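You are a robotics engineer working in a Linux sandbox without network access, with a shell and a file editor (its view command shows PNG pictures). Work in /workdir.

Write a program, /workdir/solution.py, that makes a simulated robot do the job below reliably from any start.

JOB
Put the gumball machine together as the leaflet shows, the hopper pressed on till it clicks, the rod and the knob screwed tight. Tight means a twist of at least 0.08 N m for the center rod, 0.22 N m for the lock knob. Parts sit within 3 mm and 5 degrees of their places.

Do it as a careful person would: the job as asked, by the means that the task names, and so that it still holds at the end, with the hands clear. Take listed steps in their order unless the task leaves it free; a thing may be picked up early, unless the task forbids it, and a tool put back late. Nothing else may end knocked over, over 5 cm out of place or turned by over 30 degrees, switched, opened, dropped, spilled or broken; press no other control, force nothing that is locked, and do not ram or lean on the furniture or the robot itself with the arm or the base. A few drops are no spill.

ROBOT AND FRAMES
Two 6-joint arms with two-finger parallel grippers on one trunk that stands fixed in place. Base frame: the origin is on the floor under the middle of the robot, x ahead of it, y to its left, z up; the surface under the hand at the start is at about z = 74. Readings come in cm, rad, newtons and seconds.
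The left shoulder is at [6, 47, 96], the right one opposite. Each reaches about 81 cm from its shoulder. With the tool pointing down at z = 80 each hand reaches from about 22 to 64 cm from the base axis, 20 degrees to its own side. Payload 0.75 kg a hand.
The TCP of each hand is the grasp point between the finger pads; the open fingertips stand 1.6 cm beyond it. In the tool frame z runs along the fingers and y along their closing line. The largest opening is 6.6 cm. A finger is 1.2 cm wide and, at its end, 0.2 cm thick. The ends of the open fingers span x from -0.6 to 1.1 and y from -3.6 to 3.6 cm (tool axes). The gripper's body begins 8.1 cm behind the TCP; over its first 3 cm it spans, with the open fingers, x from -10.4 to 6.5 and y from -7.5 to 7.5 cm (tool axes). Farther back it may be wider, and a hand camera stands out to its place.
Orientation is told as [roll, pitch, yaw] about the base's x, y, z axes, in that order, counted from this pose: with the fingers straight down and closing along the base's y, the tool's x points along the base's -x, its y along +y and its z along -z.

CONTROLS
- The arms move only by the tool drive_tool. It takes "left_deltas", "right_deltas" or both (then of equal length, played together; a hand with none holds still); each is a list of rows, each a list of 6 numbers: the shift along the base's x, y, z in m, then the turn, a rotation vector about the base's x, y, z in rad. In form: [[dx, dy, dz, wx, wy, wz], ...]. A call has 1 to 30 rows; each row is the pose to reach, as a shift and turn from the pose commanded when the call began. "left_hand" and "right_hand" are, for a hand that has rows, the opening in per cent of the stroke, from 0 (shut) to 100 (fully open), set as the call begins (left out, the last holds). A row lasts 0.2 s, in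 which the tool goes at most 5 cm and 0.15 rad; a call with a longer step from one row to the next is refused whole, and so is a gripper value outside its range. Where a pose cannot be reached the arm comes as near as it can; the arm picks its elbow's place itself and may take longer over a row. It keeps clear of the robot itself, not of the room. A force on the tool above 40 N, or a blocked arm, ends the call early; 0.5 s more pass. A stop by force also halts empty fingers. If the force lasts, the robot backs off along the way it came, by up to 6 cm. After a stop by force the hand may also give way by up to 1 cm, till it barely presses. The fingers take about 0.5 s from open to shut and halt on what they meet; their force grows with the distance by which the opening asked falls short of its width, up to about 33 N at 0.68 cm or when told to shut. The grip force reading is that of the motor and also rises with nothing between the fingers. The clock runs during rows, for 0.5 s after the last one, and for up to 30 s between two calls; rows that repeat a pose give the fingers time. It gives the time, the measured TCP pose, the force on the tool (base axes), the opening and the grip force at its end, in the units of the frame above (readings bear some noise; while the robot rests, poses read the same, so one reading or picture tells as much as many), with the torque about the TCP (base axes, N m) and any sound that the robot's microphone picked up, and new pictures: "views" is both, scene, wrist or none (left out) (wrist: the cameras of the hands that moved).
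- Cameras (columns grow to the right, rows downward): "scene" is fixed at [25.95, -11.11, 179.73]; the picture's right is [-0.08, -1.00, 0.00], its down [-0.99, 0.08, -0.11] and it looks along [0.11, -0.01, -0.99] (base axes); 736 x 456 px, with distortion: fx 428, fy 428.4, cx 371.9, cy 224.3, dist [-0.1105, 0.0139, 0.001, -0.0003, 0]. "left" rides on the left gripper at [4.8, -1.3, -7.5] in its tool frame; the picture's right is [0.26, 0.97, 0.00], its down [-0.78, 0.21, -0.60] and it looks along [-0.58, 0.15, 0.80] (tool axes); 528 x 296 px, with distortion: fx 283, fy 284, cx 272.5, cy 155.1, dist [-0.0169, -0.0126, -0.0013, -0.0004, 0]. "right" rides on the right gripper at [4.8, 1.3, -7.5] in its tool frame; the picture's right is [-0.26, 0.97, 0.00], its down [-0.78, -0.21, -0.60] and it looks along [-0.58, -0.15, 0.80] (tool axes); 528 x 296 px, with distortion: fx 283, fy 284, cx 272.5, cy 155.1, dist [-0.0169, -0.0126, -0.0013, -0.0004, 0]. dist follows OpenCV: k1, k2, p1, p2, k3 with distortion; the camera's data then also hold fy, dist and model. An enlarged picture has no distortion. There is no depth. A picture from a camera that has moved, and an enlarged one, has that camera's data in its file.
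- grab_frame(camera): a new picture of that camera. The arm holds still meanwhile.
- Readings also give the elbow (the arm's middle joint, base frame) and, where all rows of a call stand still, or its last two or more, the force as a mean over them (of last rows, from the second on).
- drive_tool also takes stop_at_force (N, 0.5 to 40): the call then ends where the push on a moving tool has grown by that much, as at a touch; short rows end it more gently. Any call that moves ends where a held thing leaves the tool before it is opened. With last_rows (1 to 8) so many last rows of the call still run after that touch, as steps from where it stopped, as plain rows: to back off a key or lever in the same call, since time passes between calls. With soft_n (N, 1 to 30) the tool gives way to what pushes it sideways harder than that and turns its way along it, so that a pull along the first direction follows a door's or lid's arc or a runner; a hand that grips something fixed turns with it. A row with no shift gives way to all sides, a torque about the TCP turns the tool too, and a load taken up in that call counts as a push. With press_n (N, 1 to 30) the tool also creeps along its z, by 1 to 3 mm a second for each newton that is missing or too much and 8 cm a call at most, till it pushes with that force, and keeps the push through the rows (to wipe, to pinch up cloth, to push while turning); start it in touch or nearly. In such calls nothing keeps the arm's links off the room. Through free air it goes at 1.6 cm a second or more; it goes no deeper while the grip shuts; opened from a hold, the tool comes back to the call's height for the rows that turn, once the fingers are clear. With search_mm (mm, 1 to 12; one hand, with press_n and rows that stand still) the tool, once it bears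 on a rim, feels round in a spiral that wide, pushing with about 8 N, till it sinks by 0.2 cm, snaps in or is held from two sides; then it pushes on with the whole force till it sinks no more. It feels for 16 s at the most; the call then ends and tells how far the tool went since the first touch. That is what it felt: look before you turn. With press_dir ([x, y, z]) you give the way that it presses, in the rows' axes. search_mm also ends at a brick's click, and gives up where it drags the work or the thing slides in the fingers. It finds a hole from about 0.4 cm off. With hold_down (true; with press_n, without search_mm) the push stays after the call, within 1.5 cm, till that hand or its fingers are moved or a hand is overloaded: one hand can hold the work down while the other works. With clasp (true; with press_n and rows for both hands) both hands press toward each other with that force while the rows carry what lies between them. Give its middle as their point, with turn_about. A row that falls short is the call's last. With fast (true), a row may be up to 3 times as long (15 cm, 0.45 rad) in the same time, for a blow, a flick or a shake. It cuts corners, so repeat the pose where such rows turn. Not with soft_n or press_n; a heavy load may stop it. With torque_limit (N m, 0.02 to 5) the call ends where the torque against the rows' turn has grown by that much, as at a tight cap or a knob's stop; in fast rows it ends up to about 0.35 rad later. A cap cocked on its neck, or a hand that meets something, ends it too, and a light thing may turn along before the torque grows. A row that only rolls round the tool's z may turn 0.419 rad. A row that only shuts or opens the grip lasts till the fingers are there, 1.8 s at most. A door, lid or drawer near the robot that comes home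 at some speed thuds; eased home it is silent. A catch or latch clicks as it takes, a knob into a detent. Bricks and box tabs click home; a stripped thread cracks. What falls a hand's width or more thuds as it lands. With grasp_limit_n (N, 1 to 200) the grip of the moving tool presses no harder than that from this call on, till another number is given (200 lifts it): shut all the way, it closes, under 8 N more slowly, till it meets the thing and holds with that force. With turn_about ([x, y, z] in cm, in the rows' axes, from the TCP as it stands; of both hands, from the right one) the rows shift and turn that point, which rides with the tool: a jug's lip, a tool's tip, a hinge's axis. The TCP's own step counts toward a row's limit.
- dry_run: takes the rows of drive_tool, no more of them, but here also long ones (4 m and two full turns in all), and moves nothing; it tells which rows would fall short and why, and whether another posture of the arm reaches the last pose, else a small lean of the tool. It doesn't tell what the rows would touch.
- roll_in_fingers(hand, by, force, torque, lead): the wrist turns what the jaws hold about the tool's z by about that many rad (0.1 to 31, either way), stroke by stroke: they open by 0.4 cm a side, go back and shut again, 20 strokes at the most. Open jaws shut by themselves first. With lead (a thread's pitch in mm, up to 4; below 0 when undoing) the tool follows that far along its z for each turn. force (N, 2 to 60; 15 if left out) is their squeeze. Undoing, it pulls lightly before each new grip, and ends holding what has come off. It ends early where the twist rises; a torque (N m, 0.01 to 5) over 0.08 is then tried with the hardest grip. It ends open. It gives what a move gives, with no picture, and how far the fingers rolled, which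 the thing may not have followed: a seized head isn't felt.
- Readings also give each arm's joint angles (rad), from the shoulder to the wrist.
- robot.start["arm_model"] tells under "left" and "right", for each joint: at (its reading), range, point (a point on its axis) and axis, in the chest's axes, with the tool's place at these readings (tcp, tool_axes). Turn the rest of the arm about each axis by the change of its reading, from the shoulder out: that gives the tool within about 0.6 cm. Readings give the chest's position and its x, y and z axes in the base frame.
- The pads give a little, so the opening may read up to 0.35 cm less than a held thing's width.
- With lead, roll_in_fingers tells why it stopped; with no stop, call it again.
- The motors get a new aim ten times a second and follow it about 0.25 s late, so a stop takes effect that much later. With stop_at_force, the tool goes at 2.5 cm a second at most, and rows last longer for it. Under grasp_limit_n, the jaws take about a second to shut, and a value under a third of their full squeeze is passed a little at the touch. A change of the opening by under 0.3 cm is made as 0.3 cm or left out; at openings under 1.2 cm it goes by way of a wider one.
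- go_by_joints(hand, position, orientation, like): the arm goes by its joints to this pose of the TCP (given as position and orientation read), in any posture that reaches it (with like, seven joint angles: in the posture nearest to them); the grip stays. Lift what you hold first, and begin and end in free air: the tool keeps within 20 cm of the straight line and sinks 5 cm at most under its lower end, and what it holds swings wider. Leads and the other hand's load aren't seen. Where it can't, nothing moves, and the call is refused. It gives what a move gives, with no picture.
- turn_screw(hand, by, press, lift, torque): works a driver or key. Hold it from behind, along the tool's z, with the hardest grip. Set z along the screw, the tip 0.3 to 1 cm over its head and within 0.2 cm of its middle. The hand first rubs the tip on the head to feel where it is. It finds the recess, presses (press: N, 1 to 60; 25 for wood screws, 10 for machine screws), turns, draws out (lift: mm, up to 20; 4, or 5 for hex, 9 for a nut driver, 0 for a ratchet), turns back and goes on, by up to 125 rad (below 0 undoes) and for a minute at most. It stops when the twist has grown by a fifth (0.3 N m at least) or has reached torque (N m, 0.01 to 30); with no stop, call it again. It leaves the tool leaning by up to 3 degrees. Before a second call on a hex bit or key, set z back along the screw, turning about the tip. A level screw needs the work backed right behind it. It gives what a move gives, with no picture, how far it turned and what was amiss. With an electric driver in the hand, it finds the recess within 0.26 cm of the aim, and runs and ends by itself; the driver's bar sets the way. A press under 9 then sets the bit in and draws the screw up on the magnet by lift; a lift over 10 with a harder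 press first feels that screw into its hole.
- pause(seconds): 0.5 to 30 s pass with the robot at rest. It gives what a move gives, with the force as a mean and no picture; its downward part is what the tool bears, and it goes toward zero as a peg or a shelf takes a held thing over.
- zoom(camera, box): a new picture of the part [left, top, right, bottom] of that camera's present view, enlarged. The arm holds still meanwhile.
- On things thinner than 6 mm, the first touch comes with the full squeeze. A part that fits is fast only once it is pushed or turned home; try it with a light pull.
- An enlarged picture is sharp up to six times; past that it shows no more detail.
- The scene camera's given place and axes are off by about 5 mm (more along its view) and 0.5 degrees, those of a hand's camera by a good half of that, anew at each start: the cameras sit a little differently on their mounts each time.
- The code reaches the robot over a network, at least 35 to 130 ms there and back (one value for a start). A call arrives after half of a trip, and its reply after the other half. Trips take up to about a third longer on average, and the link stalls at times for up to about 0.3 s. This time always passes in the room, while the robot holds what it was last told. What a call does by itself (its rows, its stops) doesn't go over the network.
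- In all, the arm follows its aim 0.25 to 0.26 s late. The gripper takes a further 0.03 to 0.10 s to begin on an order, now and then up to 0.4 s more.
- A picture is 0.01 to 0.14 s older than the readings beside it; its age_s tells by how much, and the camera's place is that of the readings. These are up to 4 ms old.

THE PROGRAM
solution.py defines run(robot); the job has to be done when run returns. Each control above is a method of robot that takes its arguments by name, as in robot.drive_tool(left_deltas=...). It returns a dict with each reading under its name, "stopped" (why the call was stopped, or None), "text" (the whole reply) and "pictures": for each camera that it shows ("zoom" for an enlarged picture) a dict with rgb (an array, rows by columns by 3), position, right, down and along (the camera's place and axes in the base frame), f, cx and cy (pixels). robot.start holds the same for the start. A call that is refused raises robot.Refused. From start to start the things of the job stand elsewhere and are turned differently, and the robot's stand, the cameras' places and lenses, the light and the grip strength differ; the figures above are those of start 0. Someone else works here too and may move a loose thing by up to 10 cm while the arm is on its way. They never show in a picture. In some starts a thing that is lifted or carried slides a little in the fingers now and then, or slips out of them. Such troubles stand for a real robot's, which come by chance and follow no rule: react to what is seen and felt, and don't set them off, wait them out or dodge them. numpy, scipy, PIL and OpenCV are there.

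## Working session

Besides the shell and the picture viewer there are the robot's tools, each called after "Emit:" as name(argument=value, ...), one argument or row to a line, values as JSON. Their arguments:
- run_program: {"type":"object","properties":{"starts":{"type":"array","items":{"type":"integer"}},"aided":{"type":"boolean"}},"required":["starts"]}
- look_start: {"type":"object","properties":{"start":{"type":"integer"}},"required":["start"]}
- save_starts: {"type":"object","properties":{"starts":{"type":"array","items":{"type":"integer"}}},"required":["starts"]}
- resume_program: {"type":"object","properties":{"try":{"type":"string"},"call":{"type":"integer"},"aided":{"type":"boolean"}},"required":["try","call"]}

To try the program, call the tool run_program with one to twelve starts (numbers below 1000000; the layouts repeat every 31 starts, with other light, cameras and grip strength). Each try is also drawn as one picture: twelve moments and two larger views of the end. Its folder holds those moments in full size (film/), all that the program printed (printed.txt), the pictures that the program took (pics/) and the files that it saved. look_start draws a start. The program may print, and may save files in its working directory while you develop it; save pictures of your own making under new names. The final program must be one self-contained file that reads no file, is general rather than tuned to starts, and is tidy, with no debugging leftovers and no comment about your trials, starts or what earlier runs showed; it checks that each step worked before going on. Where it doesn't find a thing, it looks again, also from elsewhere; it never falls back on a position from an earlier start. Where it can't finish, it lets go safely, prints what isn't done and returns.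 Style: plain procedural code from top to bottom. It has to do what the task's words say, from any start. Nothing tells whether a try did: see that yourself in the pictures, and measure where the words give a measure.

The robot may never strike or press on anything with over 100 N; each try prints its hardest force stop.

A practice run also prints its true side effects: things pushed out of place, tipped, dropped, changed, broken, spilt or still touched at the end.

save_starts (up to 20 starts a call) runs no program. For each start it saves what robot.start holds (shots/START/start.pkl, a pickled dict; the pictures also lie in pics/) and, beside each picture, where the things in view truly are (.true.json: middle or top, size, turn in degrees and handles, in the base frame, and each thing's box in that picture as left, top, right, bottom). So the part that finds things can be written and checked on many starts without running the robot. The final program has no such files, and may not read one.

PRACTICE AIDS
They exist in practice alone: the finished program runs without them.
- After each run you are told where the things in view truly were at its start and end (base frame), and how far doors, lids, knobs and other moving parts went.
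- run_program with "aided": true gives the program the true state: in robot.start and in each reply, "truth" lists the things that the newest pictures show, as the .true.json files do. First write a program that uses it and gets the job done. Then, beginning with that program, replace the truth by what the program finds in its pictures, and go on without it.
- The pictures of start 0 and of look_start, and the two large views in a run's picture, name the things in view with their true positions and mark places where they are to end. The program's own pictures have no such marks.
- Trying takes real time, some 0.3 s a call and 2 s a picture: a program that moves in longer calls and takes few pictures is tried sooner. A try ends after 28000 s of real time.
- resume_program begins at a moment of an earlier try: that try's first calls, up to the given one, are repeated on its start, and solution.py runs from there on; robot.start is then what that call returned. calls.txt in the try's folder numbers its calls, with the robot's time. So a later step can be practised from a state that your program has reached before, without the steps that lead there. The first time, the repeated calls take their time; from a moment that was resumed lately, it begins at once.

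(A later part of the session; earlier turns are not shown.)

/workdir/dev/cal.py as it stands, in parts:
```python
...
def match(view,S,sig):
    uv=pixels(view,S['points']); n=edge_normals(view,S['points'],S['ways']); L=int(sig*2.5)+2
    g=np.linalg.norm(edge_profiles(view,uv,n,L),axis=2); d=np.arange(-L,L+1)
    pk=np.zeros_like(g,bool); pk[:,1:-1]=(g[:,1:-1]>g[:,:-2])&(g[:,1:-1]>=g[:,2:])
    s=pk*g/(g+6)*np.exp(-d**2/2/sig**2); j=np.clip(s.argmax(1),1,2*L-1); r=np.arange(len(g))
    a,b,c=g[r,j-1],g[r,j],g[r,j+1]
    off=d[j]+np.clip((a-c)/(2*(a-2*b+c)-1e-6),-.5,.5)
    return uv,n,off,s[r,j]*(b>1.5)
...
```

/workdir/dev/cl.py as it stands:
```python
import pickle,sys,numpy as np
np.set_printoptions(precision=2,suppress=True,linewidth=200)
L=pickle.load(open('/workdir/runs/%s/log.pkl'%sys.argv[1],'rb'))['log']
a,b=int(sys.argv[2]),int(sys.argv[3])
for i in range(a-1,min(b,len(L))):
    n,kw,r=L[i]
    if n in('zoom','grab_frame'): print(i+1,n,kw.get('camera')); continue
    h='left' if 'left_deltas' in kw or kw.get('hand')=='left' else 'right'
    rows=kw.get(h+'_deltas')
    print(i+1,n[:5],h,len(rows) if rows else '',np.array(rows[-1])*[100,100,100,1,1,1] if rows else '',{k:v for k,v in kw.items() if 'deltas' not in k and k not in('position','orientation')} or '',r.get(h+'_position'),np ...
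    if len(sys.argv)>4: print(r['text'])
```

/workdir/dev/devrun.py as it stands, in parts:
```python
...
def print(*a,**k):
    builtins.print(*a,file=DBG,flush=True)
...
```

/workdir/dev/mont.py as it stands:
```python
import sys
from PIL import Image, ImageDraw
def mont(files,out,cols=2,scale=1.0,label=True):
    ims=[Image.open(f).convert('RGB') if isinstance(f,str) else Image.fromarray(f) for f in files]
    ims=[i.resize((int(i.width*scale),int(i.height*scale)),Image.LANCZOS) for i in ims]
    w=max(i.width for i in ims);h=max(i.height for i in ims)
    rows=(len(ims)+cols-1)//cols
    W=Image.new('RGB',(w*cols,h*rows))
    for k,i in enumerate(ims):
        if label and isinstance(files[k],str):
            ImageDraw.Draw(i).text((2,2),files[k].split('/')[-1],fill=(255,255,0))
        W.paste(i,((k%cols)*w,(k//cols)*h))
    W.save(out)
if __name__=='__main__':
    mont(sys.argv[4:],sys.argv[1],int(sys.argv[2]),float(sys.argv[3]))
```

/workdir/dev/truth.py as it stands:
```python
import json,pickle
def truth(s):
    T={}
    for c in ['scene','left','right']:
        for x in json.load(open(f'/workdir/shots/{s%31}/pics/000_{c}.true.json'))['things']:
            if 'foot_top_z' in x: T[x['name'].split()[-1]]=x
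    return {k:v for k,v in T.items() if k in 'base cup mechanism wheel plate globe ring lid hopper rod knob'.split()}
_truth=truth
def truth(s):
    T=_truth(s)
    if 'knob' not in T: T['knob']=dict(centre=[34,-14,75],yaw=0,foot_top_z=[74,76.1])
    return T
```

```bash
cd /workdir; dev/py - <<'E'
import pickle,numpy as np,re,collections
for s in (0,1,4,5,8,20):
    L=pickle.load(open('/workdir/runs/045_start%d/log.pkl'%s,'rb'))['log']
    kinds=collections.Counter()
    for i,(n,kw,r) in enumerate(L):
        for l in r['text'].split('\n'):
            if re.match(r'(left|right)(_| joints allow)|clock|chest|truth',l) or n in('zoom','grab_frame'): continue
            if not l.strip() or l.startswith('stops so far'): continue
            print(s,i+1,n,l[:230])
    print(sorted(set(k for n,kw,r in L for k in r)))  if s==4 else 0
E
```

```text
0 368 drive_tool heard: snap
0 1324 drive_tool heard: pop
0 1499 drive_tool heard: thud, thud
0 1500 drive_tool heard: thud
1 281 drive_tool heard: snap
1 925 drive_tool stopped in row 8 (right hand): the held thing left the tool; the commanded pose is now the measured one
4 269 drive_tool heard: snap
4 631 drive_tool right hand out of reach, approached as far as the arm can: row 4 (row 4: the arm would meet the robot's body; short by 1.2 cm and 0.0 rad)
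4 638 drive_tool right hand out of reach, approached as far as the arm can: row 7 (row 7: the arm would meet the robot's body; short by 0.4 cm and 0.017 rad)
4 639 drive_tool right hand out of reach, approached as far as the arm can: row 7 (row 7: the arm would meet the robot's body; short by 0.3 cm and 0.017 rad)
4 785 drive_tool right hand out of reach, approached as far as the arm can: row 7 (row 7: the arm is stretched; short by 1.2 cm and 0.0 rad)
4 857 drive_tool heard: pop
4 889 drive_tool heard: snap
['0.98 times; it has an f, cx and cy of its own', '1.01 times; it has an f, cx and cy of its own', '1.02 times; it has an f, cx and cy of its own', '1.05 times; it has an f, cx and cy of its own', '1.06 times; it has an f, cx and cy of its own', '1.07 times; it has an f, cx and cy of its own', '1.09 times; it has an f, cx and cy of its own', '1.10 times; it has an f, cx and cy of its own', '1.11 times; it has an f, cx and cy of its own', '1.12 times; it has an f, cx and cy of its own', '1.13 times; it has an f, cx and cy of its own', '1.14 times; it has an f, cx and cy of its own', '1.15 times; it has an f, cx and cy of its own', '1.16 times; it has an f, cx and cy of its own', '1.17 times; it has an f, cx and cy of its own', '1.18 times; it has an f, cx and cy of its own', '1.19 times; it has an f, cx and cy of its own', '1.20 times; it has an f, cx and cy of its own', '1.21 times; it has an f, cx and cy of its own', '1.22 times; it has an f, cx and cy of its own', '1.23 times; it has an f, cx and cy of its own', '1.24 times; it has an f, cx and cy of its own', '1.25 times; it has an f, cx and cy of its own', '1.26 times; it has an f, cx and cy of its own', '1.27 times; it has an f, cx and cy of its own', '1.28 times; it has an f, cx and cy of its own', '1.29 times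; it has an f, cx and cy of its own', '1.30 times; it has an f, cx and cy of its own', '1.31 times; it has an f, cx and cy of its own', '1.32 times; it has an f, cx and cy of its own', '1.33 times; it has an f, cx and cy of its own', '1.34 times; it has an f, cx and cy of its own', '1.35 times; it has an f, cx and cy of its own', '1.36 times; it has an f, cx and cy of its own', '1.37 times; it has an f, cx and cy of its own', '1.39 times; it has an f, cx and cy of its own', '1.40 times; it has an f, cx and cy of its own', '1.41 times; it has an f, cx and cy of its own', '1.42 times; it has an f, cx and cy of its own', '1.44 times; it has an f, cx and cy of its own', '1.45 times; it has an f, cx and cy of its own', '1.47 times; it has an f, cx and cy of its own', '1.48 times; it has an f, cx and cy of its own', '1.49 times; it has an f, cx and cy of its own', '1.50 times; it has an f, cx and cy of its own', '1.51 times; it has an f, cx and cy of its own', '1.52 times; it has an f, cx and cy of its own', '1.53 times; it has an f, cx and cy of its own', '1.54 times; it has an f, cx and cy of its own', '1.55 times; it has an f, cx and cy of its own', '1.57 times; it has an f, cx and cy of its own', '1.58 times; it has an f, cx and cy of its own', '1.64 times; it has an f, cx and cy of its own', '1.66 times; it has an f, cx and cy of its own', '1.67 times; it has an f, cx and cy of its own', '1.68 times; it has an f, cx and cy of its own', '1.69 times; it has an f, cx and cy of its own', '1.70 times; it has an f, cx and cy of its own', '1.71 times; it has an f, cx and cy of its own', '1.72 times; it has an f, cx and cy of its own', '1.73 times; it has an f, cx and cy of its own', '1.74 times; it has an f, cx and cy of its own', '1.78 times; it has an f, cx and cy of its own',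 '1.80 times; it has an f, cx and cy of its own', '1.81 times; it has an f, cx and cy of its own', '1.90 times; it has an f, cx and cy of its own', '1.91 times; it has an f, cx and cy of its own', '1.92 times; it has an f, cx and cy of its own', '1.93 times; it has an f, cx and cy of its own', '1.95 times; it has an f, cx and cy of its own', '1.99 times; it has an f, cx and cy of its own', '2.03 times; it has an f, cx and cy of its own', '2.06 times; it has an f, cx and cy of its own', '2.08 times; it has an f, cx and cy of its own', '2.10 times; it has an f, cx and cy of its own', '2.11 times; it has an f, cx and cy of its own', '2.14 times; it has an f, cx and cy of its own', '2.16 times; it has an f, cx and cy of its own', '2.20 times; it has an f, cx and cy of its own', '2.28 times; it has an f, cx and cy of its own', '2.29 times; it has an f, cx and cy of its own', '2.31 times; it has an f, cx and cy of its own', '2.49 times; it has an f, cx and cy of its own', '2.50 times; it has an f, cx and cy of its own', '2.60 times; it has an f, cx and cy of its own', '2.62 times; it has an f, cx and cy of its own', '2.63 times; it has an f, cx and cy of its own', '2.64 times; it has an f, cx and cy of its own', '2.66 times; it has an f, cx and cy of its own', '2.70 times; it has an f, cx and cy of its own', '2.71 times; it has an f, cx and cy of its own', '2.72 times; it has an f, cx and cy of its own', '2.74 times; it has an f, cx and cy of its own', '2.79 times; it has an f, cx and cy of its own', '2.81 times; it has an f, cx and cy of its own', '2.83 times; it has an f, cx and cy of its own', '2.85 times; it has an f, cx and cy of its own', '2.86 times; it has an f, cx and cy of its own', '2.89 times; it has an f, cx and cy of its own', '3.02 times; it has an f, cx and cy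 of its own', '3.04 times; it has an f, cx and cy of its own', '3.06 times; it has an f, cx and cy of its own', '3.15 times; it has an f, cx and cy of its own', '3.33 times; it has an f, cx and cy of its own', '3.44 times; it has an f, cx and cy of its own', '3.46 times; it has an f, cx and cy of its own', '3.56 times; it has an f, cx and cy of its own', '3.70 times; it has an f, cx and cy of its own', '3.75 times; it has an f, cx and cy of its own', '3.94 times; it has an f, cx and cy of its own', '3.99 times; it has an f, cx and cy of its own', '4.00 times; it has an f, cx and cy of its own', '4.01 times; it has an f, cx and cy of its own', '4.02 times; it has an f, cx and cy of its own', '4.05 times; it has an f, cx and cy of its own', '4.19 times; it has an f, cx and cy of its own', '4.41 times; it has an f, cx and cy of its own', '4.47 times; it has an f, cx and cy of its own', '4.60 times; it has an f, cx and cy of its own', '4.65 times; it has an f, cx and cy of its own', '5.12 times; it has an f, cx and cy of its own', '5.25 times; it has an f, cx and cy of its own', '5.58 times; it has an f, cx and cy of its own', '5.81 times; it has an f, cx and cy of its own', '5.90 times; it has an f, cx and cy of its own', '5.91 times; it has an f, cx and cy of its own', '5.92 times; it has an f, cx and cy of its own', '5.93 times; it has an f, cx and cy of its own', '5.95 times; it has an f, cx and cy of its own', 'chest axes', 'chest position', 'clock', 'heard', "left joints allow a turn about the tool's z of", 'left_elbow', 'left_ft_force', 'left_gripper_force', 'left_gripper_width', 'left_joint angles', 'left_mean force', 'left_moment', 'left_orientation', 'left_position', 'right hand out of reach, approached as far as the arm can', "right joints allow a turn about the tool's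 z of", 'right_elbow', 'right_ft_force', 'right_gripper_force', 'right_gripper_width', 'right_joint angles', 'right_mean force', 'right_moment', 'right_orientation', 'right_position', 'stopped', 'text', 'truth']
5 401 drive_tool heard: snap
5 422 drive_tool left hand out of reach, approached as far as the arm can: row 7 (row 7: joint 2 at its end (1 is at the shoulder); short by 0.3 cm and 0.0 rad)
5 568 drive_tool stopped in row 5 (right hand): the held thing left the tool; the commanded pose is now the measured one
8 297 drive_tool heard: snap
8 758 drive_tool stopped in row 1 (right hand): the held thing left the tool; the commanded pose is now the measured one
8 1337 drive_tool right hand out of reach, approached as far as the arm can: row 7 (row 7: joint 2 at its end (1 is at the shoulder); short by 0.4 cm and 0.0 rad)
8 1425 drive_tool heard: pop
20 259 drive_tool heard: snap
```

```bash
cd /workdir; dev/py - <<'E'
import pickle,numpy as np
s=pickle.load(open('/workdir/shots/0/start.pkl','rb'))
for j in s['arm_model']['right']['joints'] if 'joints' in s['arm_model']['right'] else [s['arm_model']['right']]: print(j)
E
dev/py dev/cl.py 045_start4 628 642 | cut -c1-200; dev/py dev/cl.py 045_start5 420 424 | cut -c1-200;  dev/py dev/cl.py 045_start8 1335 1339 | cut -c1-200
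```

```text
{'at': [0.89204, 0.21904, 0.0, 1.4001, 0.00122, 1.53188, 0.88925], 'range': [[-3.05433, 3.05433], [-1.81514, 1.22173], [0.0, 0.0], [0.03491, 3.10669], [-3.05433, 3.05433], [-1.8326, 2.19911], [-3.05433, 3.05433]], 'point': [[6.0, -47.0, -4.8], [6.0, -47.0, 0.0], [6.0, -47.0, 0.0], [13.74, -37.4, 27.99], [26.28, -21.85, 27.02], [32.56, -14.08, 26.54], [32.48, -14.15, 16.07]], 'axis': [[0.0, 0.0, 1.0], [-0.7783, 0.6278, 0.0], [0.0, 0.0, 0.0], [-0.7783, 0.6278, 0.0], [0.6271, 0.7774, -0.0483], [-0.7783, 0.6279, 0.0012], [-0.0068, -0.0065, -1.0]], 'slides': [False, False, False, False, False, False, False], 'tcp': [32.43, -14.21, 6.57], 'tool_axes': [[-1.0, -0.0019, 0.0061], [-0.0019, 1.0, -0.0065], [-0.006, -0.0065, -1.0]]}
628 drive right 20 [ -4.83  34.74 -23.48   0.03  -0.22   1.85] {'right_hand': 100.0} [25.72, -22.9, 83.17] [ 0.79  0.08  0.    2.35  0.28  0.58 -0.92] [-1. -1.  0.]  
629 zoom right
630 zoom right
631 drive right 8 [-2.99  3.54 -5.18 -0.17 -0.01  0.31]  [22.83, -19.19, 80.98] [ 0.99  0.24  0.    2.2   0.08  0.69 -0.86] [-2. -2.  1.]  
632 zoom right
633 drive right 2 [0. 0. 0. 0. 0. 0.] {'right_hand': 48.18181818181819} [22.86, -19.1, 80.9] [ 1.    0.24  0.    2.2   0.08  0.69 -0.86] [-1. -1.  1.]  
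634 drive right 8 [ 0.37 -0.06 -2.13  0.01 -0.01  0.01]  [23.37, -18.73, 79.0] [ 0.99  0.3   0.    2.2   0.09  0.61 -0.88] [0. 0. 1.]  
635 drive right 8 [-0.23 -0.23 -0.6  -0.01  0.01  0.  ]  [23.15, -18.92, 78.37] [ 0.99  0.31  0.    2.21  0.08  0.59 -0.88] [-0.  1.  1.]  
636 drive right 6 [-0.01 -0.2  -2.04 -0.   -0.   -0.01]  [23.17, -19.19, 76.4] [ 0.99  0.37  0.    2.21  0.09  0.54 -0.88] [ 0. -0.  1.]  
637 zoom right
638 drive right 8 [ 0.47  0.74 -0.15  0.02 -0.01 -0.  ]  [23.12, -18.94, 76.35] [ 0.99  0.37  0.    2.22  0.09  0.53 -0.87] [-1. -3.  1.]  
639 drive right 8 [ 0.11 -0.08 -0.33 -0.    0.    0.01]  [22.93, -19.0, 76.21] [ 0.99  0.38  0.    2.22  0.1   0.53 -0.87] [-1. -1.  2.]  
640 drive right 8 [ 0.15 -0.   -0.11 -0.   -0.    0.01]  [23.1, -19.08, 76.23] [ 0.99  0.38  0.    2.21  0.1   0.53 -0.88] [-1. -1.  2.]  
641 drive right 8 [ 0.07  0.03 -0.11  0.   -0.    0.  ]  [23.06, -19.1, 76.18] [ 0.99  0.38  0.    2.22  0.1   0.53 -0.88] [-1. -1.  1.]  
642 drive right 6 [0. 0. 0. 0. 0. 0.] {'grasp_limit_n': 200, 'right_hand': 0.0} [23.14, -18.97, 76.22] [ 0.99  0.38  0.    2.21  0.1   0.53 -0.88] [-1. -2. -0.]  
420 zoom left
421 drive left 8 [ 0.25  0.12 -0.22 -0.01  0.    0.02]  [63.06, 2.53, 76.82] [ 0.64  1.23  0.    0.65  0.12  0.53 -0.21] [ 2. -2.  1.]  
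422 drive left 8 [-0.19 -0.16 -0.25  0.    0.01 -0.01]  [62.95, 2.5, 76.91] [ 0.64  1.23  0.    0.64  0.14  0.55 -0.23] [ 1. -1.  1.]  
423 drive left 8 [-0.05 -0.07 -0.19 -0.    0.    0.  ]  [62.69, 2.57, 76.35] [ 0.64  1.23  0.    0.66  0.14  0.54 -0.24] [-2.  2.  2.]  
424 drive left 8 [ 0.08 -0.1   0.1  -0.   -0.    0.  ]  [62.73, 2.52, 76.39] [ 0.65  1.23  0.    0.65  0.14  0.53 -0.22] [-4.  2.  1.]  
1335 drive right 6 [-0.05  0.23 -2.54  0.01  0.   -0.  ]  [61.22, -14.74, 76.81] [ 0.39  1.22  0.    0.57  0.52  1.19 -1.25] [2. 1. 1.]  
1336 zoom right
1337 drive right 8 [ 0.49  0.13  0.05 -0.01 -0.02  0.01]  [61.15, -14.57, 76.33] [ 0.39  1.23  0.    0.56  0.52  1.18 -1.26] [3. 1. 5.]  
1338 drive right 8 [ 0.15 -0.04  0.05 -0.    0.   -0.  ]  [61.23, -14.56, 76.77] [ 0.39  1.23  0.    0.55  0.51  1.2  -1.26] [0. 1. 1.]  
1339 drive right 8 [ 0.05 -0.02 -0.19 -0.    0.   -0.  ]  [61.27, -14.51, 76.77] [ 0.39  1.23  0.    0.54  0.51  1.2  -1.25] [2. 1. 0.]  
```

```bash
cd /workdir; f(){ sed -n $2,$3p runs/045_start$1/dbg.txt | grep -v "^   obs\|^CHECK\|^T \|    low" | cut -c1-130 | sed 's/TRUE//; s/  */ /g'; }; echo 1; f 1 1135 1546 | head -60; echo; echo 8;  f 8 1395 1855 | head -50
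```

```text
1
 over lid [-3.8 1.9 61.2 -0.4 0.2 0.2] [-0.3 0. ] foot 25.0 yaw -180 tilt 1 w 3.11
 lined lid [-0. 0.3 45.6 -0.4 -0.1 -0.2] [ 0.1 -0.2] foot 23.4 yaw -180 tilt 1 w 3.11
 SLID lid left 0.32 0.4 [-0.3 0.2 1. -2.1 0.5 4.3]
 lowered lid [-1.9 -0.1 34.7 -1.8 0. 4. ] [-0.1 -0.3] foot 22.2 yaw -180 tilt 1 w 3.11
 lined lid [ 0.3 1. 46.3 1.2 -0.7 0.7] [ 0.1 -0.3] foot 23.3 yaw -184 tilt 2 w 3.11
 lined lid [ 0.5 0.2 46.2 0.6 -0.4 -0. ] [ 0.1 -0.3] foot 23.3 yaw -184 tilt 2 w 3.11
 lowered lid [-1.4 0.4 34.5 1.2 -0.5 -0. ] [-0.1 -0.4] foot 22.2 yaw -184 tilt 2 w 3.11
 lined lid [ 0.9 0.2 45.3 0.2 0. 0.2] [ 0.1 -0.4] foot 23.3 yaw -184 tilt 1 w 3.11
 lowered lid [-0. -1.1 36.2 0.3 -0.8 0.6] [ 0.1 -0.5] foot 22.4 yaw -184 tilt 1 w 3.11
 lined lid [-1.2 0.7 45.2 0. 0.7 0.2] [ 0. -0.3] foot 23.2 yaw -185 tilt 2 w 3.11
 lined lid [-1.3 0.4 46. 0. 0.1 0.1] [-0.1 -0.4] foot 23.3 yaw -185 tilt 1 w 3.11
 lowered lid [-1.9 -0.3 36.3 0.5 -0.6 0.2] [-0.2 -0.5] foot 22.4 yaw -185 tilt 1 w 3.11
 lined lid [ 0.1 1.5 45.1 0.2 0.2 -0.1] [ 0.1 -0.3] foot 23.2 yaw -185 tilt 1 w 3.11
 lowered lid [-1.6 1.4 34.1 0.7 -0.4 0.1] [-0.1 -0.3] foot 22.2 yaw -185 tilt 1 w 3.11
 lined lid [-0.4 -1.1 46.2 0.2 0.4 -0.2] [ 0. -0.5] foot 23.3 yaw -185 tilt 1 w 3.11
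 lowered lid [-1.1 -1. 36.7 0.7 -0.1 -0.3] [-0.1 -0.5] foot 22.4 yaw -185 tilt 1 w 3.11
lid: the lid doesn't go into its place; trying again

8
 over lid [ 1.9 6.2 52.9 -0.3 0.8 1.4] [0.2 0.4] foot 24.1 yaw 174 tilt 1 w 3.08
 lined lid [-0.6 0.1 46.7 -0.6 0.3 0.1] [ 0. -0.3] foot 23.5 yaw 173 tilt 0 w 3.08
 lined lid [-0.1 0.1 46.5 -0.2 0.1 -0. ] [ 0. -0.3] foot 23.5 yaw 173 tilt 0 w 3.08
 lowered lid [-1.6 0.5 33.7 0. -0.2 0.2] [-0.1 -0.3] foot 22.1 yaw 173 tilt 1 w 3.08
 lined lid [ 0.2 -0.6 45.1 -0.3 0.2 0.2] [ 0.1 -0.4] foot 23.3 yaw 173 tilt 0 w 3.08
 lined lid [-0.5 -0.1 46.7 -0.1 0.1 0.2] [ 0. -0.4] foot 23.4 yaw 173 tilt 1 w 3.08
 lowered lid [-1.4 1. 33.9 0.4 -0.7 0.5] [-0.1 -0.2] foot 22.1 yaw 173 tilt 1 w 3.08
 lined lid [ 0.2 -0.7 45.5 -0.1 0.3 0. ] [ 0.1 -0.4] foot 23.3 yaw 173 tilt 1 w 3.08
 lined lid [ 1.3 -0.3 45.7 -0.4 0.2 0.1] [ 0.2 -0.3] foot 23.3 yaw 173 tilt 0 w 3.08
 lowered lid [-0.5 -0.5 35.7 -0. -0.4 0.3] [ 0. -0.4] foot 22.3 yaw 173 tilt 1 w 3.08
 lined lid [-1.2 -0.2 45.2 0.1 0.1 0.2] [-0.1 -0.3] foot 23.3 yaw 173 tilt 1 w 3.08
 lowered lid [-2.1 -1.1 36.7 0.1 -0.3 0.6] [-0.2 -0.4] foot 22.4 yaw 173 tilt 1 w 3.08
 lined lid [-0.8 1. 46. 0.1 0. 0.1] [ 0. -0.2] foot 23.3 yaw 173 tilt 1 w 3.08
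 lined lid [ 0.3 1.3 46. -0.1 -0. 0.5] [ 0.1 -0.2] foot 23.4 yaw 173 tilt 0 w 3.08
 lowered lid [-1.6 0.9 33.9 0.2 -0.7 0.9] [-0.2 -0.2] foot 22.1 yaw 173 tilt 1 w 3.08
 lined lid [-0.5 -1.5 46.1 -0.2 -0. 0.3] [ 0. -0.5] foot 23.4 yaw 173 tilt 1 w 3.08
 lowered lid [-0.5 -1.4 36. 0.6 -0.7 0.5] [ 0. -0.4] foot 22.3 yaw 173 tilt 1 w 3.08
lid: the lid doesn't go into its place; trying again
```

```bash
cd /workdir; sed -n 1135,1216p runs/045_start1/dbg.txt | cut -c1-130 | sed 's/TRUE//; s/  */ /g'; cat dev/sh.py
```

```text
T 1179.0
CHECKPOINT lid_held 701
 obs852 #704 right lid n286 m0.53 s0 [-0. -0. 0. 0. -0. 0.3]
 obs853 #704 right lid n284 m0.53 s0 [-0. -0. 0. -0. 0. 1.9]
 obs854 #704 right lid n286 m0.53 s0 [-0. -0. 0. 0. -0. 0.3]
 obs855 #704 right ring none
 obs856 #704 right globe none
 obs857 #704 right rod none
 obs858 #704 right plate none
 obs859 #704 right wheel none
 obs860 #704 right hopper none
 obs861 #704 right mechanism none
 obs862 #704 right cup none
 obs863 #704 right base none
 obs864 #705 left base n26 m0.61 s0 [-0.3 0.6 -0.1 0. 0. -0.3]
 obs865 #705 left cup none
 obs866 #705 left mechanism n32 m0.56 s2 [ 0.5 1.3 0.4 -0. 0. 0.9]
 obs867 #705 left hopper n255 m0.36 s2 [ 0.1 -0.8 -0.2 0.1 -0. -0. ]
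 obs868 #705 left wheel none
 obs869 #705 left plate n58 m0.09 s0 [-0. -0.1 -0.2 0. -0. -0. ]
 obs870 #705 left rod n117 m0.58 s2 [-0.4 0. 0.1 0. -0.1 -0.1]
 obs871 #705 left globe n111 m0.49 s1 [-0. 0.1 0.2 -0. 0. -0.1]
 obs872 #705 left ring n270 m0.60 s2 [ 0.1 -0.4 -0.4 0.2 0.1 -0.1]
 obs873 #705 left lid n130 m0.51 s5 [ 0.8 1.6 -1.1 0. 0.3 0.2]
 obs874 #705 left lid n142 m0.54 s3 [ 0.3 4.7 -0.8 0.7 0.7 -2.3]
 obs875 #705 left lid n130 m0.51 s5 [ 0.8 1.6 -1.1 0. 0.3 0.2]
 over lid [-3.8 1.9 61.2 -0.4 0.2 0.2] [-0.3 0. ] foot 25.0 yaw -180 tilt 1 w 3.11
 obs876 #712 right lid n250 m0.57 s0 [-0. -0. 0.1 -0. -0.1 -0.3]
 obs877 #712 right lid n248 m0.57 s0 [-0.1 -0. 0.1 -0.1 -0.2 4.3]
 obs878 #712 right lid n250 m0.57 s0 [-0. -0. 0.1 -0. -0.1 -0.3]
 obs879 #712 right ring none
 obs880 #712 right globe none
 obs881 #712 right rod none
 obs882 #712 right plate none
 obs883 #712 right wheel none
 obs884 #712 right hopper none
 obs885 #712 right mechanism none
 obs886 #712 right cup none
 obs887 #712 right base none
 obs888 #713 left base none
 obs889 #713 left cup none
 obs890 #713 left mechanism none
 obs891 #713 left hopper none
 obs892 #713 left wheel none
 obs893 #713 left plate none
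 obs894 #713 left rod n133 m0.63 s2 [ 0.3 0. -0.1 0. 0. 0. ]
 obs895 #713 left globe n82 m0.53 s1 [ 0. -0. -0.1 -0. -0. 0.1]
 obs896 #713 left ring n359 m0.57 s1 [ 0.1 -0.2 -0.1 0.1 0.1 -0. ]
 obs897 #713 left lid n261 m0.39 s4 [ 0.3 0.8 -0.4 -0.2 -0.2 -0. ]
 obs898 #713 left lid n277 m0.44 s0 [-0.2 0.9 -0.1 -1.3 1.1 5.1]
 obs899 #713 left lid n261 m0.39 s4 [ 0.3 0.8 -0.4 -0.2 -0.2 -0. ]
 lined lid [-0. 0.3 45.6 -0.4 -0.1 -0.2] [ 0.1 -0.2] foot 23.4 yaw -180 tilt 1 w 3.11
 low 0.35 -0.01 [ 0.2 -0.1 42. ] [4.52, 3.38, 0.61]
 low 0.7 -0.01 [-0.3 -0.3 38.5] [4.24, 3.67, 0.38]
 low 1.05 0.13 [ 0.3 -0.1 36.4] [3.9, 3.39, 0.11]
 low 1.4 0.19 [ 0.1 -0.2 33.5] [4.36, 3.68, 1.12]
 low 1.75 0.46 [ 0.6 0.5 32.6] [3.43, 4.44, 2.7]
 low 2.1 0.73 [ 0.1 0.8 31.8] [3.76, 4.68, 3.6]
 obs900 #721 right lid n251 m0.59 s0 [-0. -0. -0. 0.1 0.1 -0.2]
 obs901 #721 right lid n246 m0.59 s0 [-0. -0. -0. 0.2 0.1 -1. ]
 obs902 #721 right lid n251 m0.59 s0 [-0. -0. -0. 0.1 0.1 -0.2]
 obs903 #721 right ring none
 obs904 #721 right globe none
 obs905 #721 right rod none
 obs906 #721 right plate none
 obs907 #721 right wheel none
 obs908 #721 right hopper none
 obs909 #721 right mechanism none
 obs910 #721 right cup none
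 obs911 #721 right base none
 obs912 #722 left base none
 obs913 #722 left cup none
 obs914 #722 left mechanism none
 obs915 #722 left hopper n18 m0.06 s0 [-0. 0. -0. 0. 0. -0.]
 obs916 #722 left wheel none
 obs917 #722 left plate none
 obs918 #722 left rod n166 m0.63 s1 [-0.2 -0. -0. 0. 0. 0.1]
 obs919 #722 left globe n85 m0.53 s1 [ 0. -0.2 -0.1 -0. -0. -0.1]
 obs920 #722 left ring n275 m0.57 s0 [ 0. -0. -0. 0. 0.1 -0.1]
 obs921 #722 left lid n263 m0.32 s3 [ 0.2 0.1 0.3 -0.3 -0.3 0. ]
 obs922 #722 left lid n276 m0.40 s0 [-0.3 0.2 1. -2.1 0.5 4.3]
 SLID lid left 0.32 0.4 [-0.3 0.2 1. -2.1 0.5 4.3]
from load import *
a=sys.argv; show(a[1],eval(a[2]),**eval('dict(%s)'%(a[3] if len(a)>3 else '')))
```

```bash
cd /workdir; cat dev/load.py | head -60; dev/py dev/sh.py 045_start1 "[873,897,894,876]" "gamma=.7"
```

```text
import glob,sys,pickle,json,time
sys.path.insert(0,'/workdir/dev')
for f in sorted(glob.glob('/workdir/src/*.py')): exec(compile(open(f).read(),f,'exec'),globals())
from mont import mont
from truth import truth
np.set_printoptions(precision=2,suppress=True,linewidth=200)
def draw(view,shape,place,others,im=None,col=(0,255,0)):
    im=view['rgb'].copy() if im is None else im
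    S=edge_samples(view,shape,place,others)
    for u,v in pixels(view,S['points']): im[int(round(v)),int(round(u))]=col
    return im
def drawall(world,view,names):
    view['pose']=placed(world,eye_of(view['camera'])); im=view['rgb'].copy()
    for n in names:
        sh=finger_mesh(opening(world,n),True) if n in HANDS else MESHES[n]; T=placed(world,n)
        draw(view,sh,T,in_the_way(world,view,n,sh,T),im)
    return im
class _R: pass
def world_of(s):
    r=_R(); r.start=pickle.load(open(f'/workdir/shots/{s}/start.pkl','rb')); w=new_world(r); tr=truth(s)
    for n,x in tr.items(): set_frame(w,n,'table',pose([x['centre'][0],x['centre'][1],x['foot_top_z'][0]-74],yaw=np.radians(x['yaw']-90*(n=='rod'))),[.3,.3,0,0,0,.03])
    x=tr['rod']; set_frame(w,'stand','table',pose([x['centre'][0],x['centre'][1],0]),[.3,.3,0,0,0,.03]); w['back']=x['centre'][0]+11
    return w
def run_dir(r): return glob.glob(f'/workdir/runs/{r}*')[0]
def load_run(r): return pickle.load(open(run_dir(r)+'/log.pkl','rb'))
def obs_view(o):
    v=o['view']; P=v['pose']
    return make_view(dict(rgb=v['rgb'] if 'rgb' in v else cv2.imdecode(v['jpg'],1),f=v['f'],cx=v['centre'][0],cy=v['centre'][1],position=P[:3,3],right=P[:3,0],down=P[:3,1],along=P[:3,2]),v['camera'])
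def obs_things(o):
    n=o['name']; sh=finger_mesh(o['width'][n],False) if n in HANDS else MESHES[n]
    oth=[] if n in HANDS else [(MESHES[k],T) for k,T in o['frames'].items() if k in MESHES and k!=n]+[(finger_mesh(o['width'][h],True),o['frames'][h]) for h in HANDS]
    T=o['before']; A=T if o['fit'] is None else twist(o['fit']['step'],apply(T,sh['middle']))@T
    return sh,T,A,oth
def show(r,idx,cols=3,scale=1,gamma=.8,raw=False,prior=False):
    O=load_run(r)['obs'] if isinstance(r,str) else r; ims=[]
    for i in idx:
        o=O[i]; v=obs_view(o); sh,T,A,oth=obs_things(o); im=(255*(v['rgb']/255)**gamma).astype(np.uint8)
        if prior: draw(v,sh,T,oth,im,(255,0,255))
        if not raw: draw(v,sh,A,oth,im)
        cv2.putText(im,'%d %s %s %s'%(i,v['camera'],o['name'],'' if o['fit'] is None else '%.2f'%o['fit']['merit']),(2,12),0,.45,(255,255,0))
        ims.append(cv2.resize(im,(528,int(im.shape[0]*528/im.shape[1])),interpolation=cv2.INTER_AREA) if im.shape[1]>528 else im)
    mont(ims,'/tmp/a.png',cols,scale)
```

View /tmp/a.png

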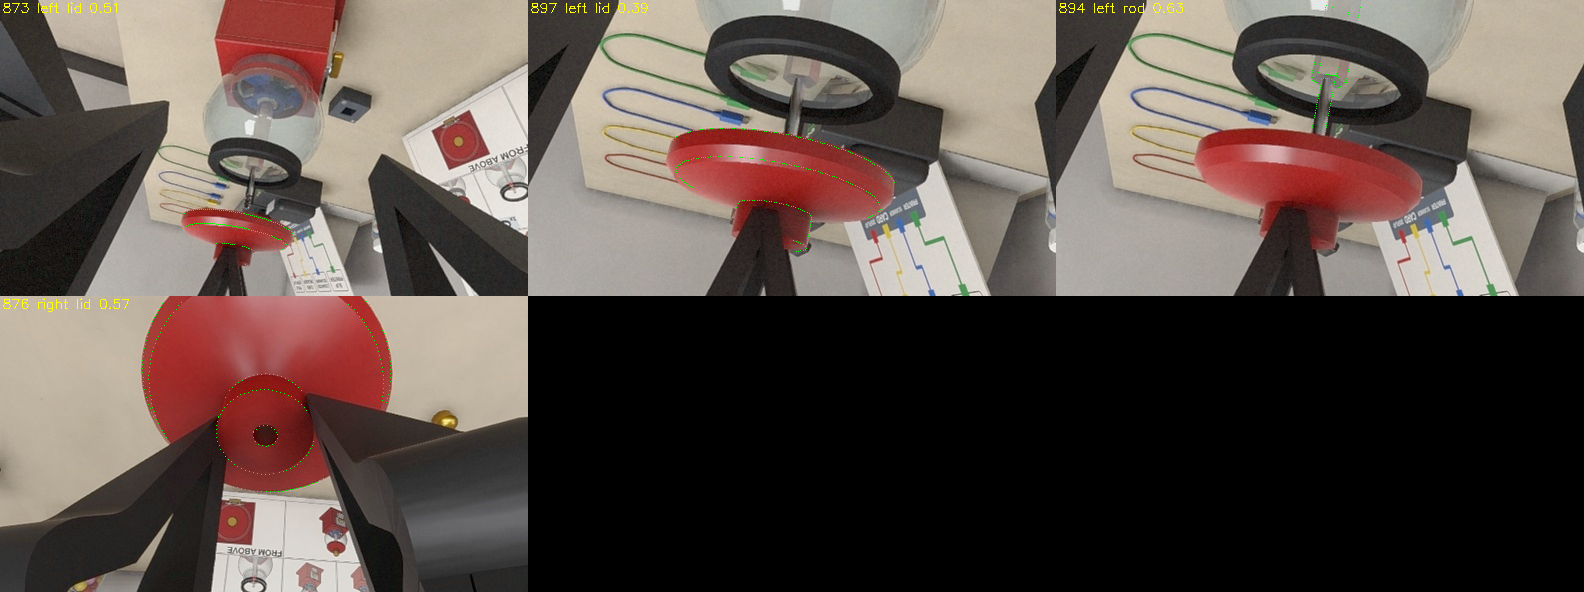

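```bash
cd /workdir; f(){ sed -n $2,$3p runs/045_start$1/dbg.txt | grep -v "^   obs\|^CHECK\|^T \|    low" | cut -c1-130 | sed 's/TRUE//; s/  */ /g'; }; echo 20; f 20 759 1226 | head -32; echo; echo 8;  f 8 778 1170 | head -16; echo 0 knob; f 0 2489 2700 | head -30;  echo 8 knob; f 8 2712 2900 | head -30
```

```text
20
 over globe [ -1.5 0.5 149.9 -0.7 -0.4 0.3] [-0.1 0.1] foot 24.4 yaw -1 tilt 1 w 0.27
 lined globe [ 0.3 -0.2 20.9 -0. 0.3 -0.2] [0.1 0. ] foot 11.6 yaw -1 tilt 0 w 0.27
 SLID globe left 0.33 0.46 [ 0.7 -3.2 -4.6 0.1 -0.6 1.4]
 lowered globe [ 1.8 -2.7 -4. 0.8 0.1 1.2] [0.2 0. ] foot 9.6 yaw -1 tilt 0 w 0.27
 lined globe [-1.1 -0.4 21.7 -0. 0.6 -0.1] [0. 0.3] foot 12.2 yaw -2 tilt 0 w 0.27
 lined globe [-0.6 -0.1 22.3 -0.1 0.2 0.4] [0. 0.3] foot 12.2 yaw -2 tilt 1 w 0.27
 lowered globe [-0.4 5.4 -1.6 4.4 0.6 0.4] [0.1 0.2] foot 9.6 yaw -2 tilt 0 w 0.27
 SLID globe left 0.38 0.45 [ 1.8 -3.1 0.4 -4.4 -0. -3.9]
 lined globe [ 3.1 -6.5 23.5 -4.2 -0.1 -4. ] [0.2 0. ] foot 11.5 yaw -2 tilt 5 w 0.27
 lined globe [ 1.5 -0.5 22.3 0.1 -0.1 0.8] [0.1 0.3] foot 11.8 yaw 2 tilt 1 w 0.27
 lowered globe [-0.1 3.5 -1. 3.2 1.9 1.1] [0.1 0.2] foot 9.6 yaw 2 tilt 0 w 0.27
 lined globe [-1.1 -0.7 22.3 -0.5 0.3 -0.2] [-0.1 0. ] foot 11.3 yaw 1 tilt 4 w 0.27
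 lined globe [-1.3 -0.4 22.1 -0.2 0.1 0.3] [-0.1 0. ] foot 11.3 yaw 1 tilt 4 w 0.27
 lowered globe [-1.2 5.4 -1.5 4.5 0.9 1.3] [0. 0.1] foot 9.6 yaw 1 tilt 0 w 0.27
 SLID globe left 0.32 0.41 [ 4.3 4.9 1.1 6.8 0.8 -8.3]
 lined globe [ 3.2 10.9 24.1 6.3 0.7 -8. ] [ 0.3 -0.2] foot 10.7 yaw 0 tilt 9 w 0.27
 lined globe [-0.5 0. 23. -0.3 0.5 -2.4] [ 0. -0.6] foot 10.4 yaw 8 tilt 13 w 0.27
 lined globe [-1. 0.9 22.8 -0.2 0.4 0.3] [-0.1 -0.5] foot 10.5 yaw 11 tilt 13 w 0.27
 lined globe [ 0.5 1.1 22.4 0.1 0. -0.1] [ 0. -0.5] foot 10.5 yaw 11 tilt 12 w 0.27
 lowered globe [ 2.8 -1.8 18.9 1. 1.1 0.1] [ 0.2 -0.6] foot 10.8 yaw 11 tilt 9 w 0.31
 lined globe [ 0.4 -3. 22.7 -0.9 -0.2 -0.4] [-0.1 -0.9] foot 10.5 yaw 10 tilt 14 w 0.24
 lined globe [-0. -1.1 22.4 -0.1 0. -0.2] [-0.2 -0.7] foot 10.8 yaw 10 tilt 12 w 0.27
 lowered globe [ 3.6 -3.5 18.8 0.8 0.6 -0. ] [ 0. -0.8] foot 10.7 yaw 10 tilt 9 w 0.31
globe: the globe doesn't go into its place; trying again

8
 over globe [ -2.8 -0.2 156.2 0. -1.3 1.2] [-0.4 0.1] foot 24.8 yaw 263 tilt 1 w 0.28
 SLID globe left 0.32 0.39 [ 1.2 -0.7 -5.6 -1.1 0.5 6. ]
 lined globe [-0.2 -1.9 14.5 -1.5 0.5 6.2] [0. 0.1] foot 11.3 yaw 262 tilt 1 w 0.28
 lined globe [-0.6 -0.2 22.1 -0.3 0.3 1. ] [0. 0.1] foot 11.9 yaw 256 tilt 1 w 0.28
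 SLID globe left 0.31 0.48 [ 0.2 -12.8 -11.1 -14.7 -4.8 7.2]
 lowered globe [ 0.7 -21.4 -12.3 -12.9 -2.1 8.2] [0.1 0.1] foot 9.6 yaw 256 tilt 0 w 0.28
 lined globe [-0.8 -1.2 20.6 -1. 0.4 1. ] [0.3 0.6] foot 11.7 yaw 249 tilt 11 w 0.28
 lined globe [ 0.3 -0.2 22.3 0. 0.1 0. ] [0.4 0.6] foot 11.7 yaw 248 tilt 12 w 0.28
 SLID globe left 0.22 0.33 [ 6.5 -23.3 -10.6 -25.2 2.9 -7.9]
 lowered globe [ 5.8 -46.5 -5.7 -25.1 2.8 -7.7] [0.3 0.7] foot 9.8 yaw 250 tilt 17 w 0.28
 SLID globe left 0.3 0.49 [-5. 3.1 5.4 6.5 2. -0.3]
 lined globe [-6.9 9.5 29.9 7. 3.7 3.8] [-0.6 0.6] foot 12.0 yaw 257 tilt 18 w 0.29
 SLID globe left 0.27 0.4 [-1.6 3.8 2.6 2.3 7.2 -7.6]
 lined globe [-7.5 5.3 25.2 1.7 7.9 -9.6] [-0.3 0.6] foot 12.1 yaw 254 tilt 14 w 0.28
 lined globe [-0.3 2.5 22.9 0.6 0.4 -0.9] [-0.5 0.4] foot 11.1 yaw 264 tilt 18 w 0.26
 lined globe [ 1.1 0.8 23.1 0.5 0.2 0.2] [-0.3 0.2] foot 11.1 yaw 265 tilt 18 w 0.26
0 knob
 over knob [-2.4 -2.7 28.3 1.1 -0.2 -0.7] [-0.3 -0.3] foot 25.6 yaw 90 tilt 1 w 2.66
 SLID knob left 0.4 0.48 [-0.1 -3.6 0.1 -0.6 -0.1 -0. ]
 lined knob [ 0.4 -3. 8.2 -0.6 -0.3 -0.1] [0. 0.1] foot 23.7 yaw 90 tilt 1 w 2.66
 SLID knob right 0.27 0.35 [ 0.5 3.7 -0.7 -0.2 0.3 -0.9]
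 SLID knob left 0.32 0.43 [-1. -3.2 1.6 -0.7 -0. 0.4]
 lined knob [-0.3 0.7 10.1 -1.1 0.1 -0.4] [-0.1 0.4] foot 23.8 yaw 91 tilt 0 w 2.66
 SLID knob right 0.28 0.36 [ 1. 3.2 -1.6 0. 0.2 -0.6]
 SLID knob left 0.31 0.4 [-1.2 -2.4 2.1 0.2 -0.2 -0. ]
 lined knob [-0.1 0.9 9.1 0.1 -0.1 -0.5] [0. 0.3] foot 23.7 yaw 91 tilt 1 w 2.66
 SLID knob right 0.24 0.39 [ 1.3 2.5 -2.2 -0.2 0.3 -0.4]
 SLID knob left 0.34 0.43 [-1.1 -3. 1.8 -0. -0.7 -1.3]
 lined knob [-0.3 -0. 8.2 -0.4 -0.5 -1.7] [-0.1 0.3] foot 23.6 yaw 92 tilt 1 w 2.66
 SLID knob left 0.13 0.2 [ 0.2 -0.3 1.1 -0.6 0.8 -0.4]
 lowered knob [ 1.8 0.9 -1.1 0.7 -0.3 -2. ] [0.2 0.2] foot 22.8 yaw 92 tilt 1 w 2.66
 inspected knob [ 1. 0.3 -1.2 -0.7 0.1 -0.2] [0. 0.1] foot 22.9 yaw 92 tilt 0 w 3.76
8 knob
 over knob [ 8.7 5.8 39.6 -0.3 -0.6 -1.3] [0.7 0.6] foot 26.5 yaw 16 tilt 3 w 2.7
 lined knob [-1.3 -0.7 9.2 0.4 0.6 -0.2] [-0.2 -0.1] foot 23.5 yaw 18 tilt 2 w 2.7
 SLID knob left 0.32 0.46 [-1.2 -0.4 0.9 -0.4 -2.1 0.4]
 lined knob [-1.7 0.8 10.7 -0.5 -2.1 0.3] [-0.3 0.1] foot 23.6 yaw 18 tilt 3 w 2.7
 SLID knob right 0.29 0.39 [ 2.5 0.6 -1.6 1.1 -1.1 -0.2]
 lined knob [ 1.1 1.6 7.7 1.9 -0.2 -0. ] [0. 0.1] foot 23.4 yaw 18 tilt 1 w 2.7
 lined knob [-0.2 -0. 9.3 -0.3 0.4 0. ] [-0.1 0. ] foot 23.5 yaw 18 tilt 2 w 2.7
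 #1425 drive_tool: heard: pop
 lowered knob [ 0.9 0.4 0.3 0.2 0.4 -0.1] [0.1 0.1] foot 22.7 yaw 17 tilt 0 w 2.74
```

```bash
cd /workdir; f(){ sed -n $2,$3p runs/045_start$1/dbg.txt | grep -v "^   obs\|^CHECK\|^T " | cut -c1-130 | sed 's/TRUE//; s/  */ /g'; }; echo 0; f 0 2412 2450; echo 8;  f 8 2846 2945; for s in 1 5 20; do echo $s; grep -B60 "lowered knob" runs/045_start$s/dbg.txt | grep "low" | tail -5| cut -c1-130; done; dev/py dev/cl.py 045_start8 1420 1429 | cut -c1-200
```

```text
0
 low 1.4 0.09 [-1.4 -0.8 32.9] [4.52, 4.12, 0.63]
 low 1.75 0.28 [-0.8 -0.3 31.3] [4.19, 4.95, 1.54]
 low 2.1 0.2 [-0.8 -0.3 27. ] [4.17, 5.85, 1.08]
 low 2.45 0.2 [-1.2 -0.4 23.5] [5.13, 6.13, 1.21]
 low 2.8 0.45 [-0.7 0.1 22.5] [3.55, 4.24, 0.56]
 low 3.15 0.46 [-0.9 -0.1 19.1] [4.88, 6.1, 2.83]
 low 3.5 0.63 [-1.1 -0.1 17.3] [4.51, 6.07, 2.17]
 low 3.85 0.86 [-1. -0.1 16.1] [3.62, 4.78, 1.28]
 low 4.2 0.87 [-1. 0.2 12.7] [4.08, 4.95, 1.29]
 low 4.55 0.95 [-1. 0. 10.] [4.07, 4.73, 1.66]
 #1324 drive_tool: heard: pop
 SLID lid left 0.3 0.39 [ 0.4 0.8 -1.1 -0.2 2.5 1.8]
 lowered lid [-3. -1. 11.7 0.3 1.8 1.9] [-0.2 -0.3] foot 20.1 yaw 93 tilt 1 w 3.08
8
 lined knob [-0.2 -0. 9.3 -0.3 0.4 0. ] [-0.1 0. ] foot 23.5 yaw 18 tilt 2 w 2.7
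 low 0.2 0.09 [ 0.6 -0.5 8.1] [0.23, 0.1, 0.72]
 low 0.4 0.02 [ 0.8 -0.8 5.4] [0.31, 0.26, 1.14]
 low 0.6 0.17 [ 1.4 -0.2 4.9] [-0.82, 0.47, 2.81]
 #1425 drive_tool: heard: pop
 low 0.8 0.01 [0.7 0.6 1.3] [-0.2, -0.08, 2.25]
 low 1.0 0.21 [1.1 0.8 1.3] [-2.52, -0.7, 5.43]
 low 1.2 0.42 [2. 1. 1.4] [-3.33, -1.54, 9.03]
 lowered knob [ 0.9 0.4 0.3 0.2 0.4 -0.1] [0.1 0.1] foot 22.7 yaw 17 tilt 0 w 2.74
 inspected knob [ 0.4 -0.4 0.3 -0.1 0.7 0. ] [0.1 0. ] foot 22.7 yaw 17 tilt 0 w 3.83
 press [3.7, 1.7, 6.7] ([44.2, -18.4, 85.0], 87.0)
 press [4.5, 2.0, 9.3] ([44.2, -18.4, 85.0], 87.0)
 press [4.0, 1.4, 12.8] ([44.2, -18.4, 85.0], 87.0)
 press [5.0, 0.3, 15.5] ([44.2, -18.4, 85.0], 87.0)
 press [5.5, 2.2, 18.1] ([44.2, -18.4, 85.0], 87.0)
 press [5.0, 2.6, 19.8] ([44.2, -18.4, 85.0], 87.0)
 press [5.0, 1.8, 23.7] ([44.2, -18.4, 85.0], 87.0)
 press [4.9, 1.9, 28.4] ([44.2, -18.4, 85.0], 87.0)
 press [3.5, 0.9, 33.2] ([44.2, -18.4, 85.0], 87.0)
 press [3.7, 2.0, 32.1] ([44.2, -18.4, 85.0], 87.0)
knob: the hopper doesn't click; trying again
1
    low 0.8 -0.17 [ 0.3  0.3 -0.6] [2.27, 2.36, 3.49]
    low 1.0 0.03 [ 0.4  0.3 -0.6] [0.19, 1.18, 6.42]
    low 1.2 0.22 [ 0.8  0.5 -0.7] [0.46, 0.65, 9.97]
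    low 1.4 0.42 [ 1.   0.4 -0.8] [1.05, 1.04, 14.05]
   lowered knob [ 1.   0.4 -1.   0.1 -0.6  0. ] TRUE [0. 0.] foot 22.7 yaw 6 tilt 0 w 2.66
5
    low 0.6 0.16 [ 0.3 -0.6  3.9] [4.31, 4.59, 0.95]
    low 0.8 0.31 [ 0.5 -0.6  3.4] [3.69, 4.27, 0.84]
    low 1.0 0.32 [ 0.5 -0.1  1.5] [3.19, 4.71, 0.62]
    low 1.2 0.39 [0.2 0.2 0.2] [3.99, 5.96, 1.8]
   lowered knob [ 0.3  0.1  1.   0.2 -0.3 -0.1] TRUE [ 0.  -0.1] foot 22.8 yaw -15 tilt 0 w 2.65
20
    low 0.8 -0.04 [0.1 0.1 1.9] [0.32, 0.96, 1.18]
    low 1.0 -0.01 [-0.3  0.4  0.2] [0.02, 0.65, 6.56]
    low 1.2 0.19 [-0.2  0.4  0.2] [1.43, 1.76, 13.93]
    low 1.4 0.38 [-0.1  0.4  0.1] [1.2, 1.5, 14.8]
   lowered knob [ 0.5  0.5 -0.8  0.6 -0.8  0.3] TRUE [0. 0.] foot 22.7 yaw 76 tilt 0 w 2.62
1420 zoom right
1421 zoom left
1422 drive right 3 [ 0.  -0.  -0.2 -0.   0.  -0. ]  [44.0, -19.33, 98.95] [ 0.77  0.12  0.    1.77 -0.45  0.83  0.85] [-0.  0.  1.]  
1423 drive right 3 [ 0.   0.  -0.2  0.  -0.   0. ]  [44.03, -19.36, 98.68] [ 0.77  0.12  0.    1.77 -0.46  0.83  0.85] [ 1. -0.  0.]  
1424 drive right 3 [ 0.   0.  -0.2 -0.   0.  -0. ]  [44.09, -19.31, 98.63] [ 0.77  0.12  0.    1.78 -0.46  0.82  0.86] [-2.  1.  4.]  
1425 drive right 3 [ 0.   0.  -0.2  0.  -0.  -0. ]  [44.03, -19.25, 98.27] [ 0.77  0.13  0.    1.78 -0.46  0.81  0.87] [-0.  0.  3.] pop 
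1426 drive right 3 [-0.   0.  -0.2  0.  -0.   0. ]  [44.07, -19.23, 98.27] [ 0.77  0.13  0.    1.78 -0.46  0.81  0.87] [-4. -0.  7.]  
1427 drive right 3 [ 0.  -0.  -0.2 -0.  -0.  -0. ]  [44.15, -19.22, 98.28] [ 0.77  0.13  0.    1.78 -0.47  0.81  0.88] [-4. -2.  9.]  
1428 drive right 3 [ 0.    0.    0.27 -0.   -0.    0.  ]  [44.15, -19.23, 98.28] [ 0.77  0.13  0.    1.78 -0.47  0.81  0.88] [-2. -0.  7.]  
1429 zoom right
```

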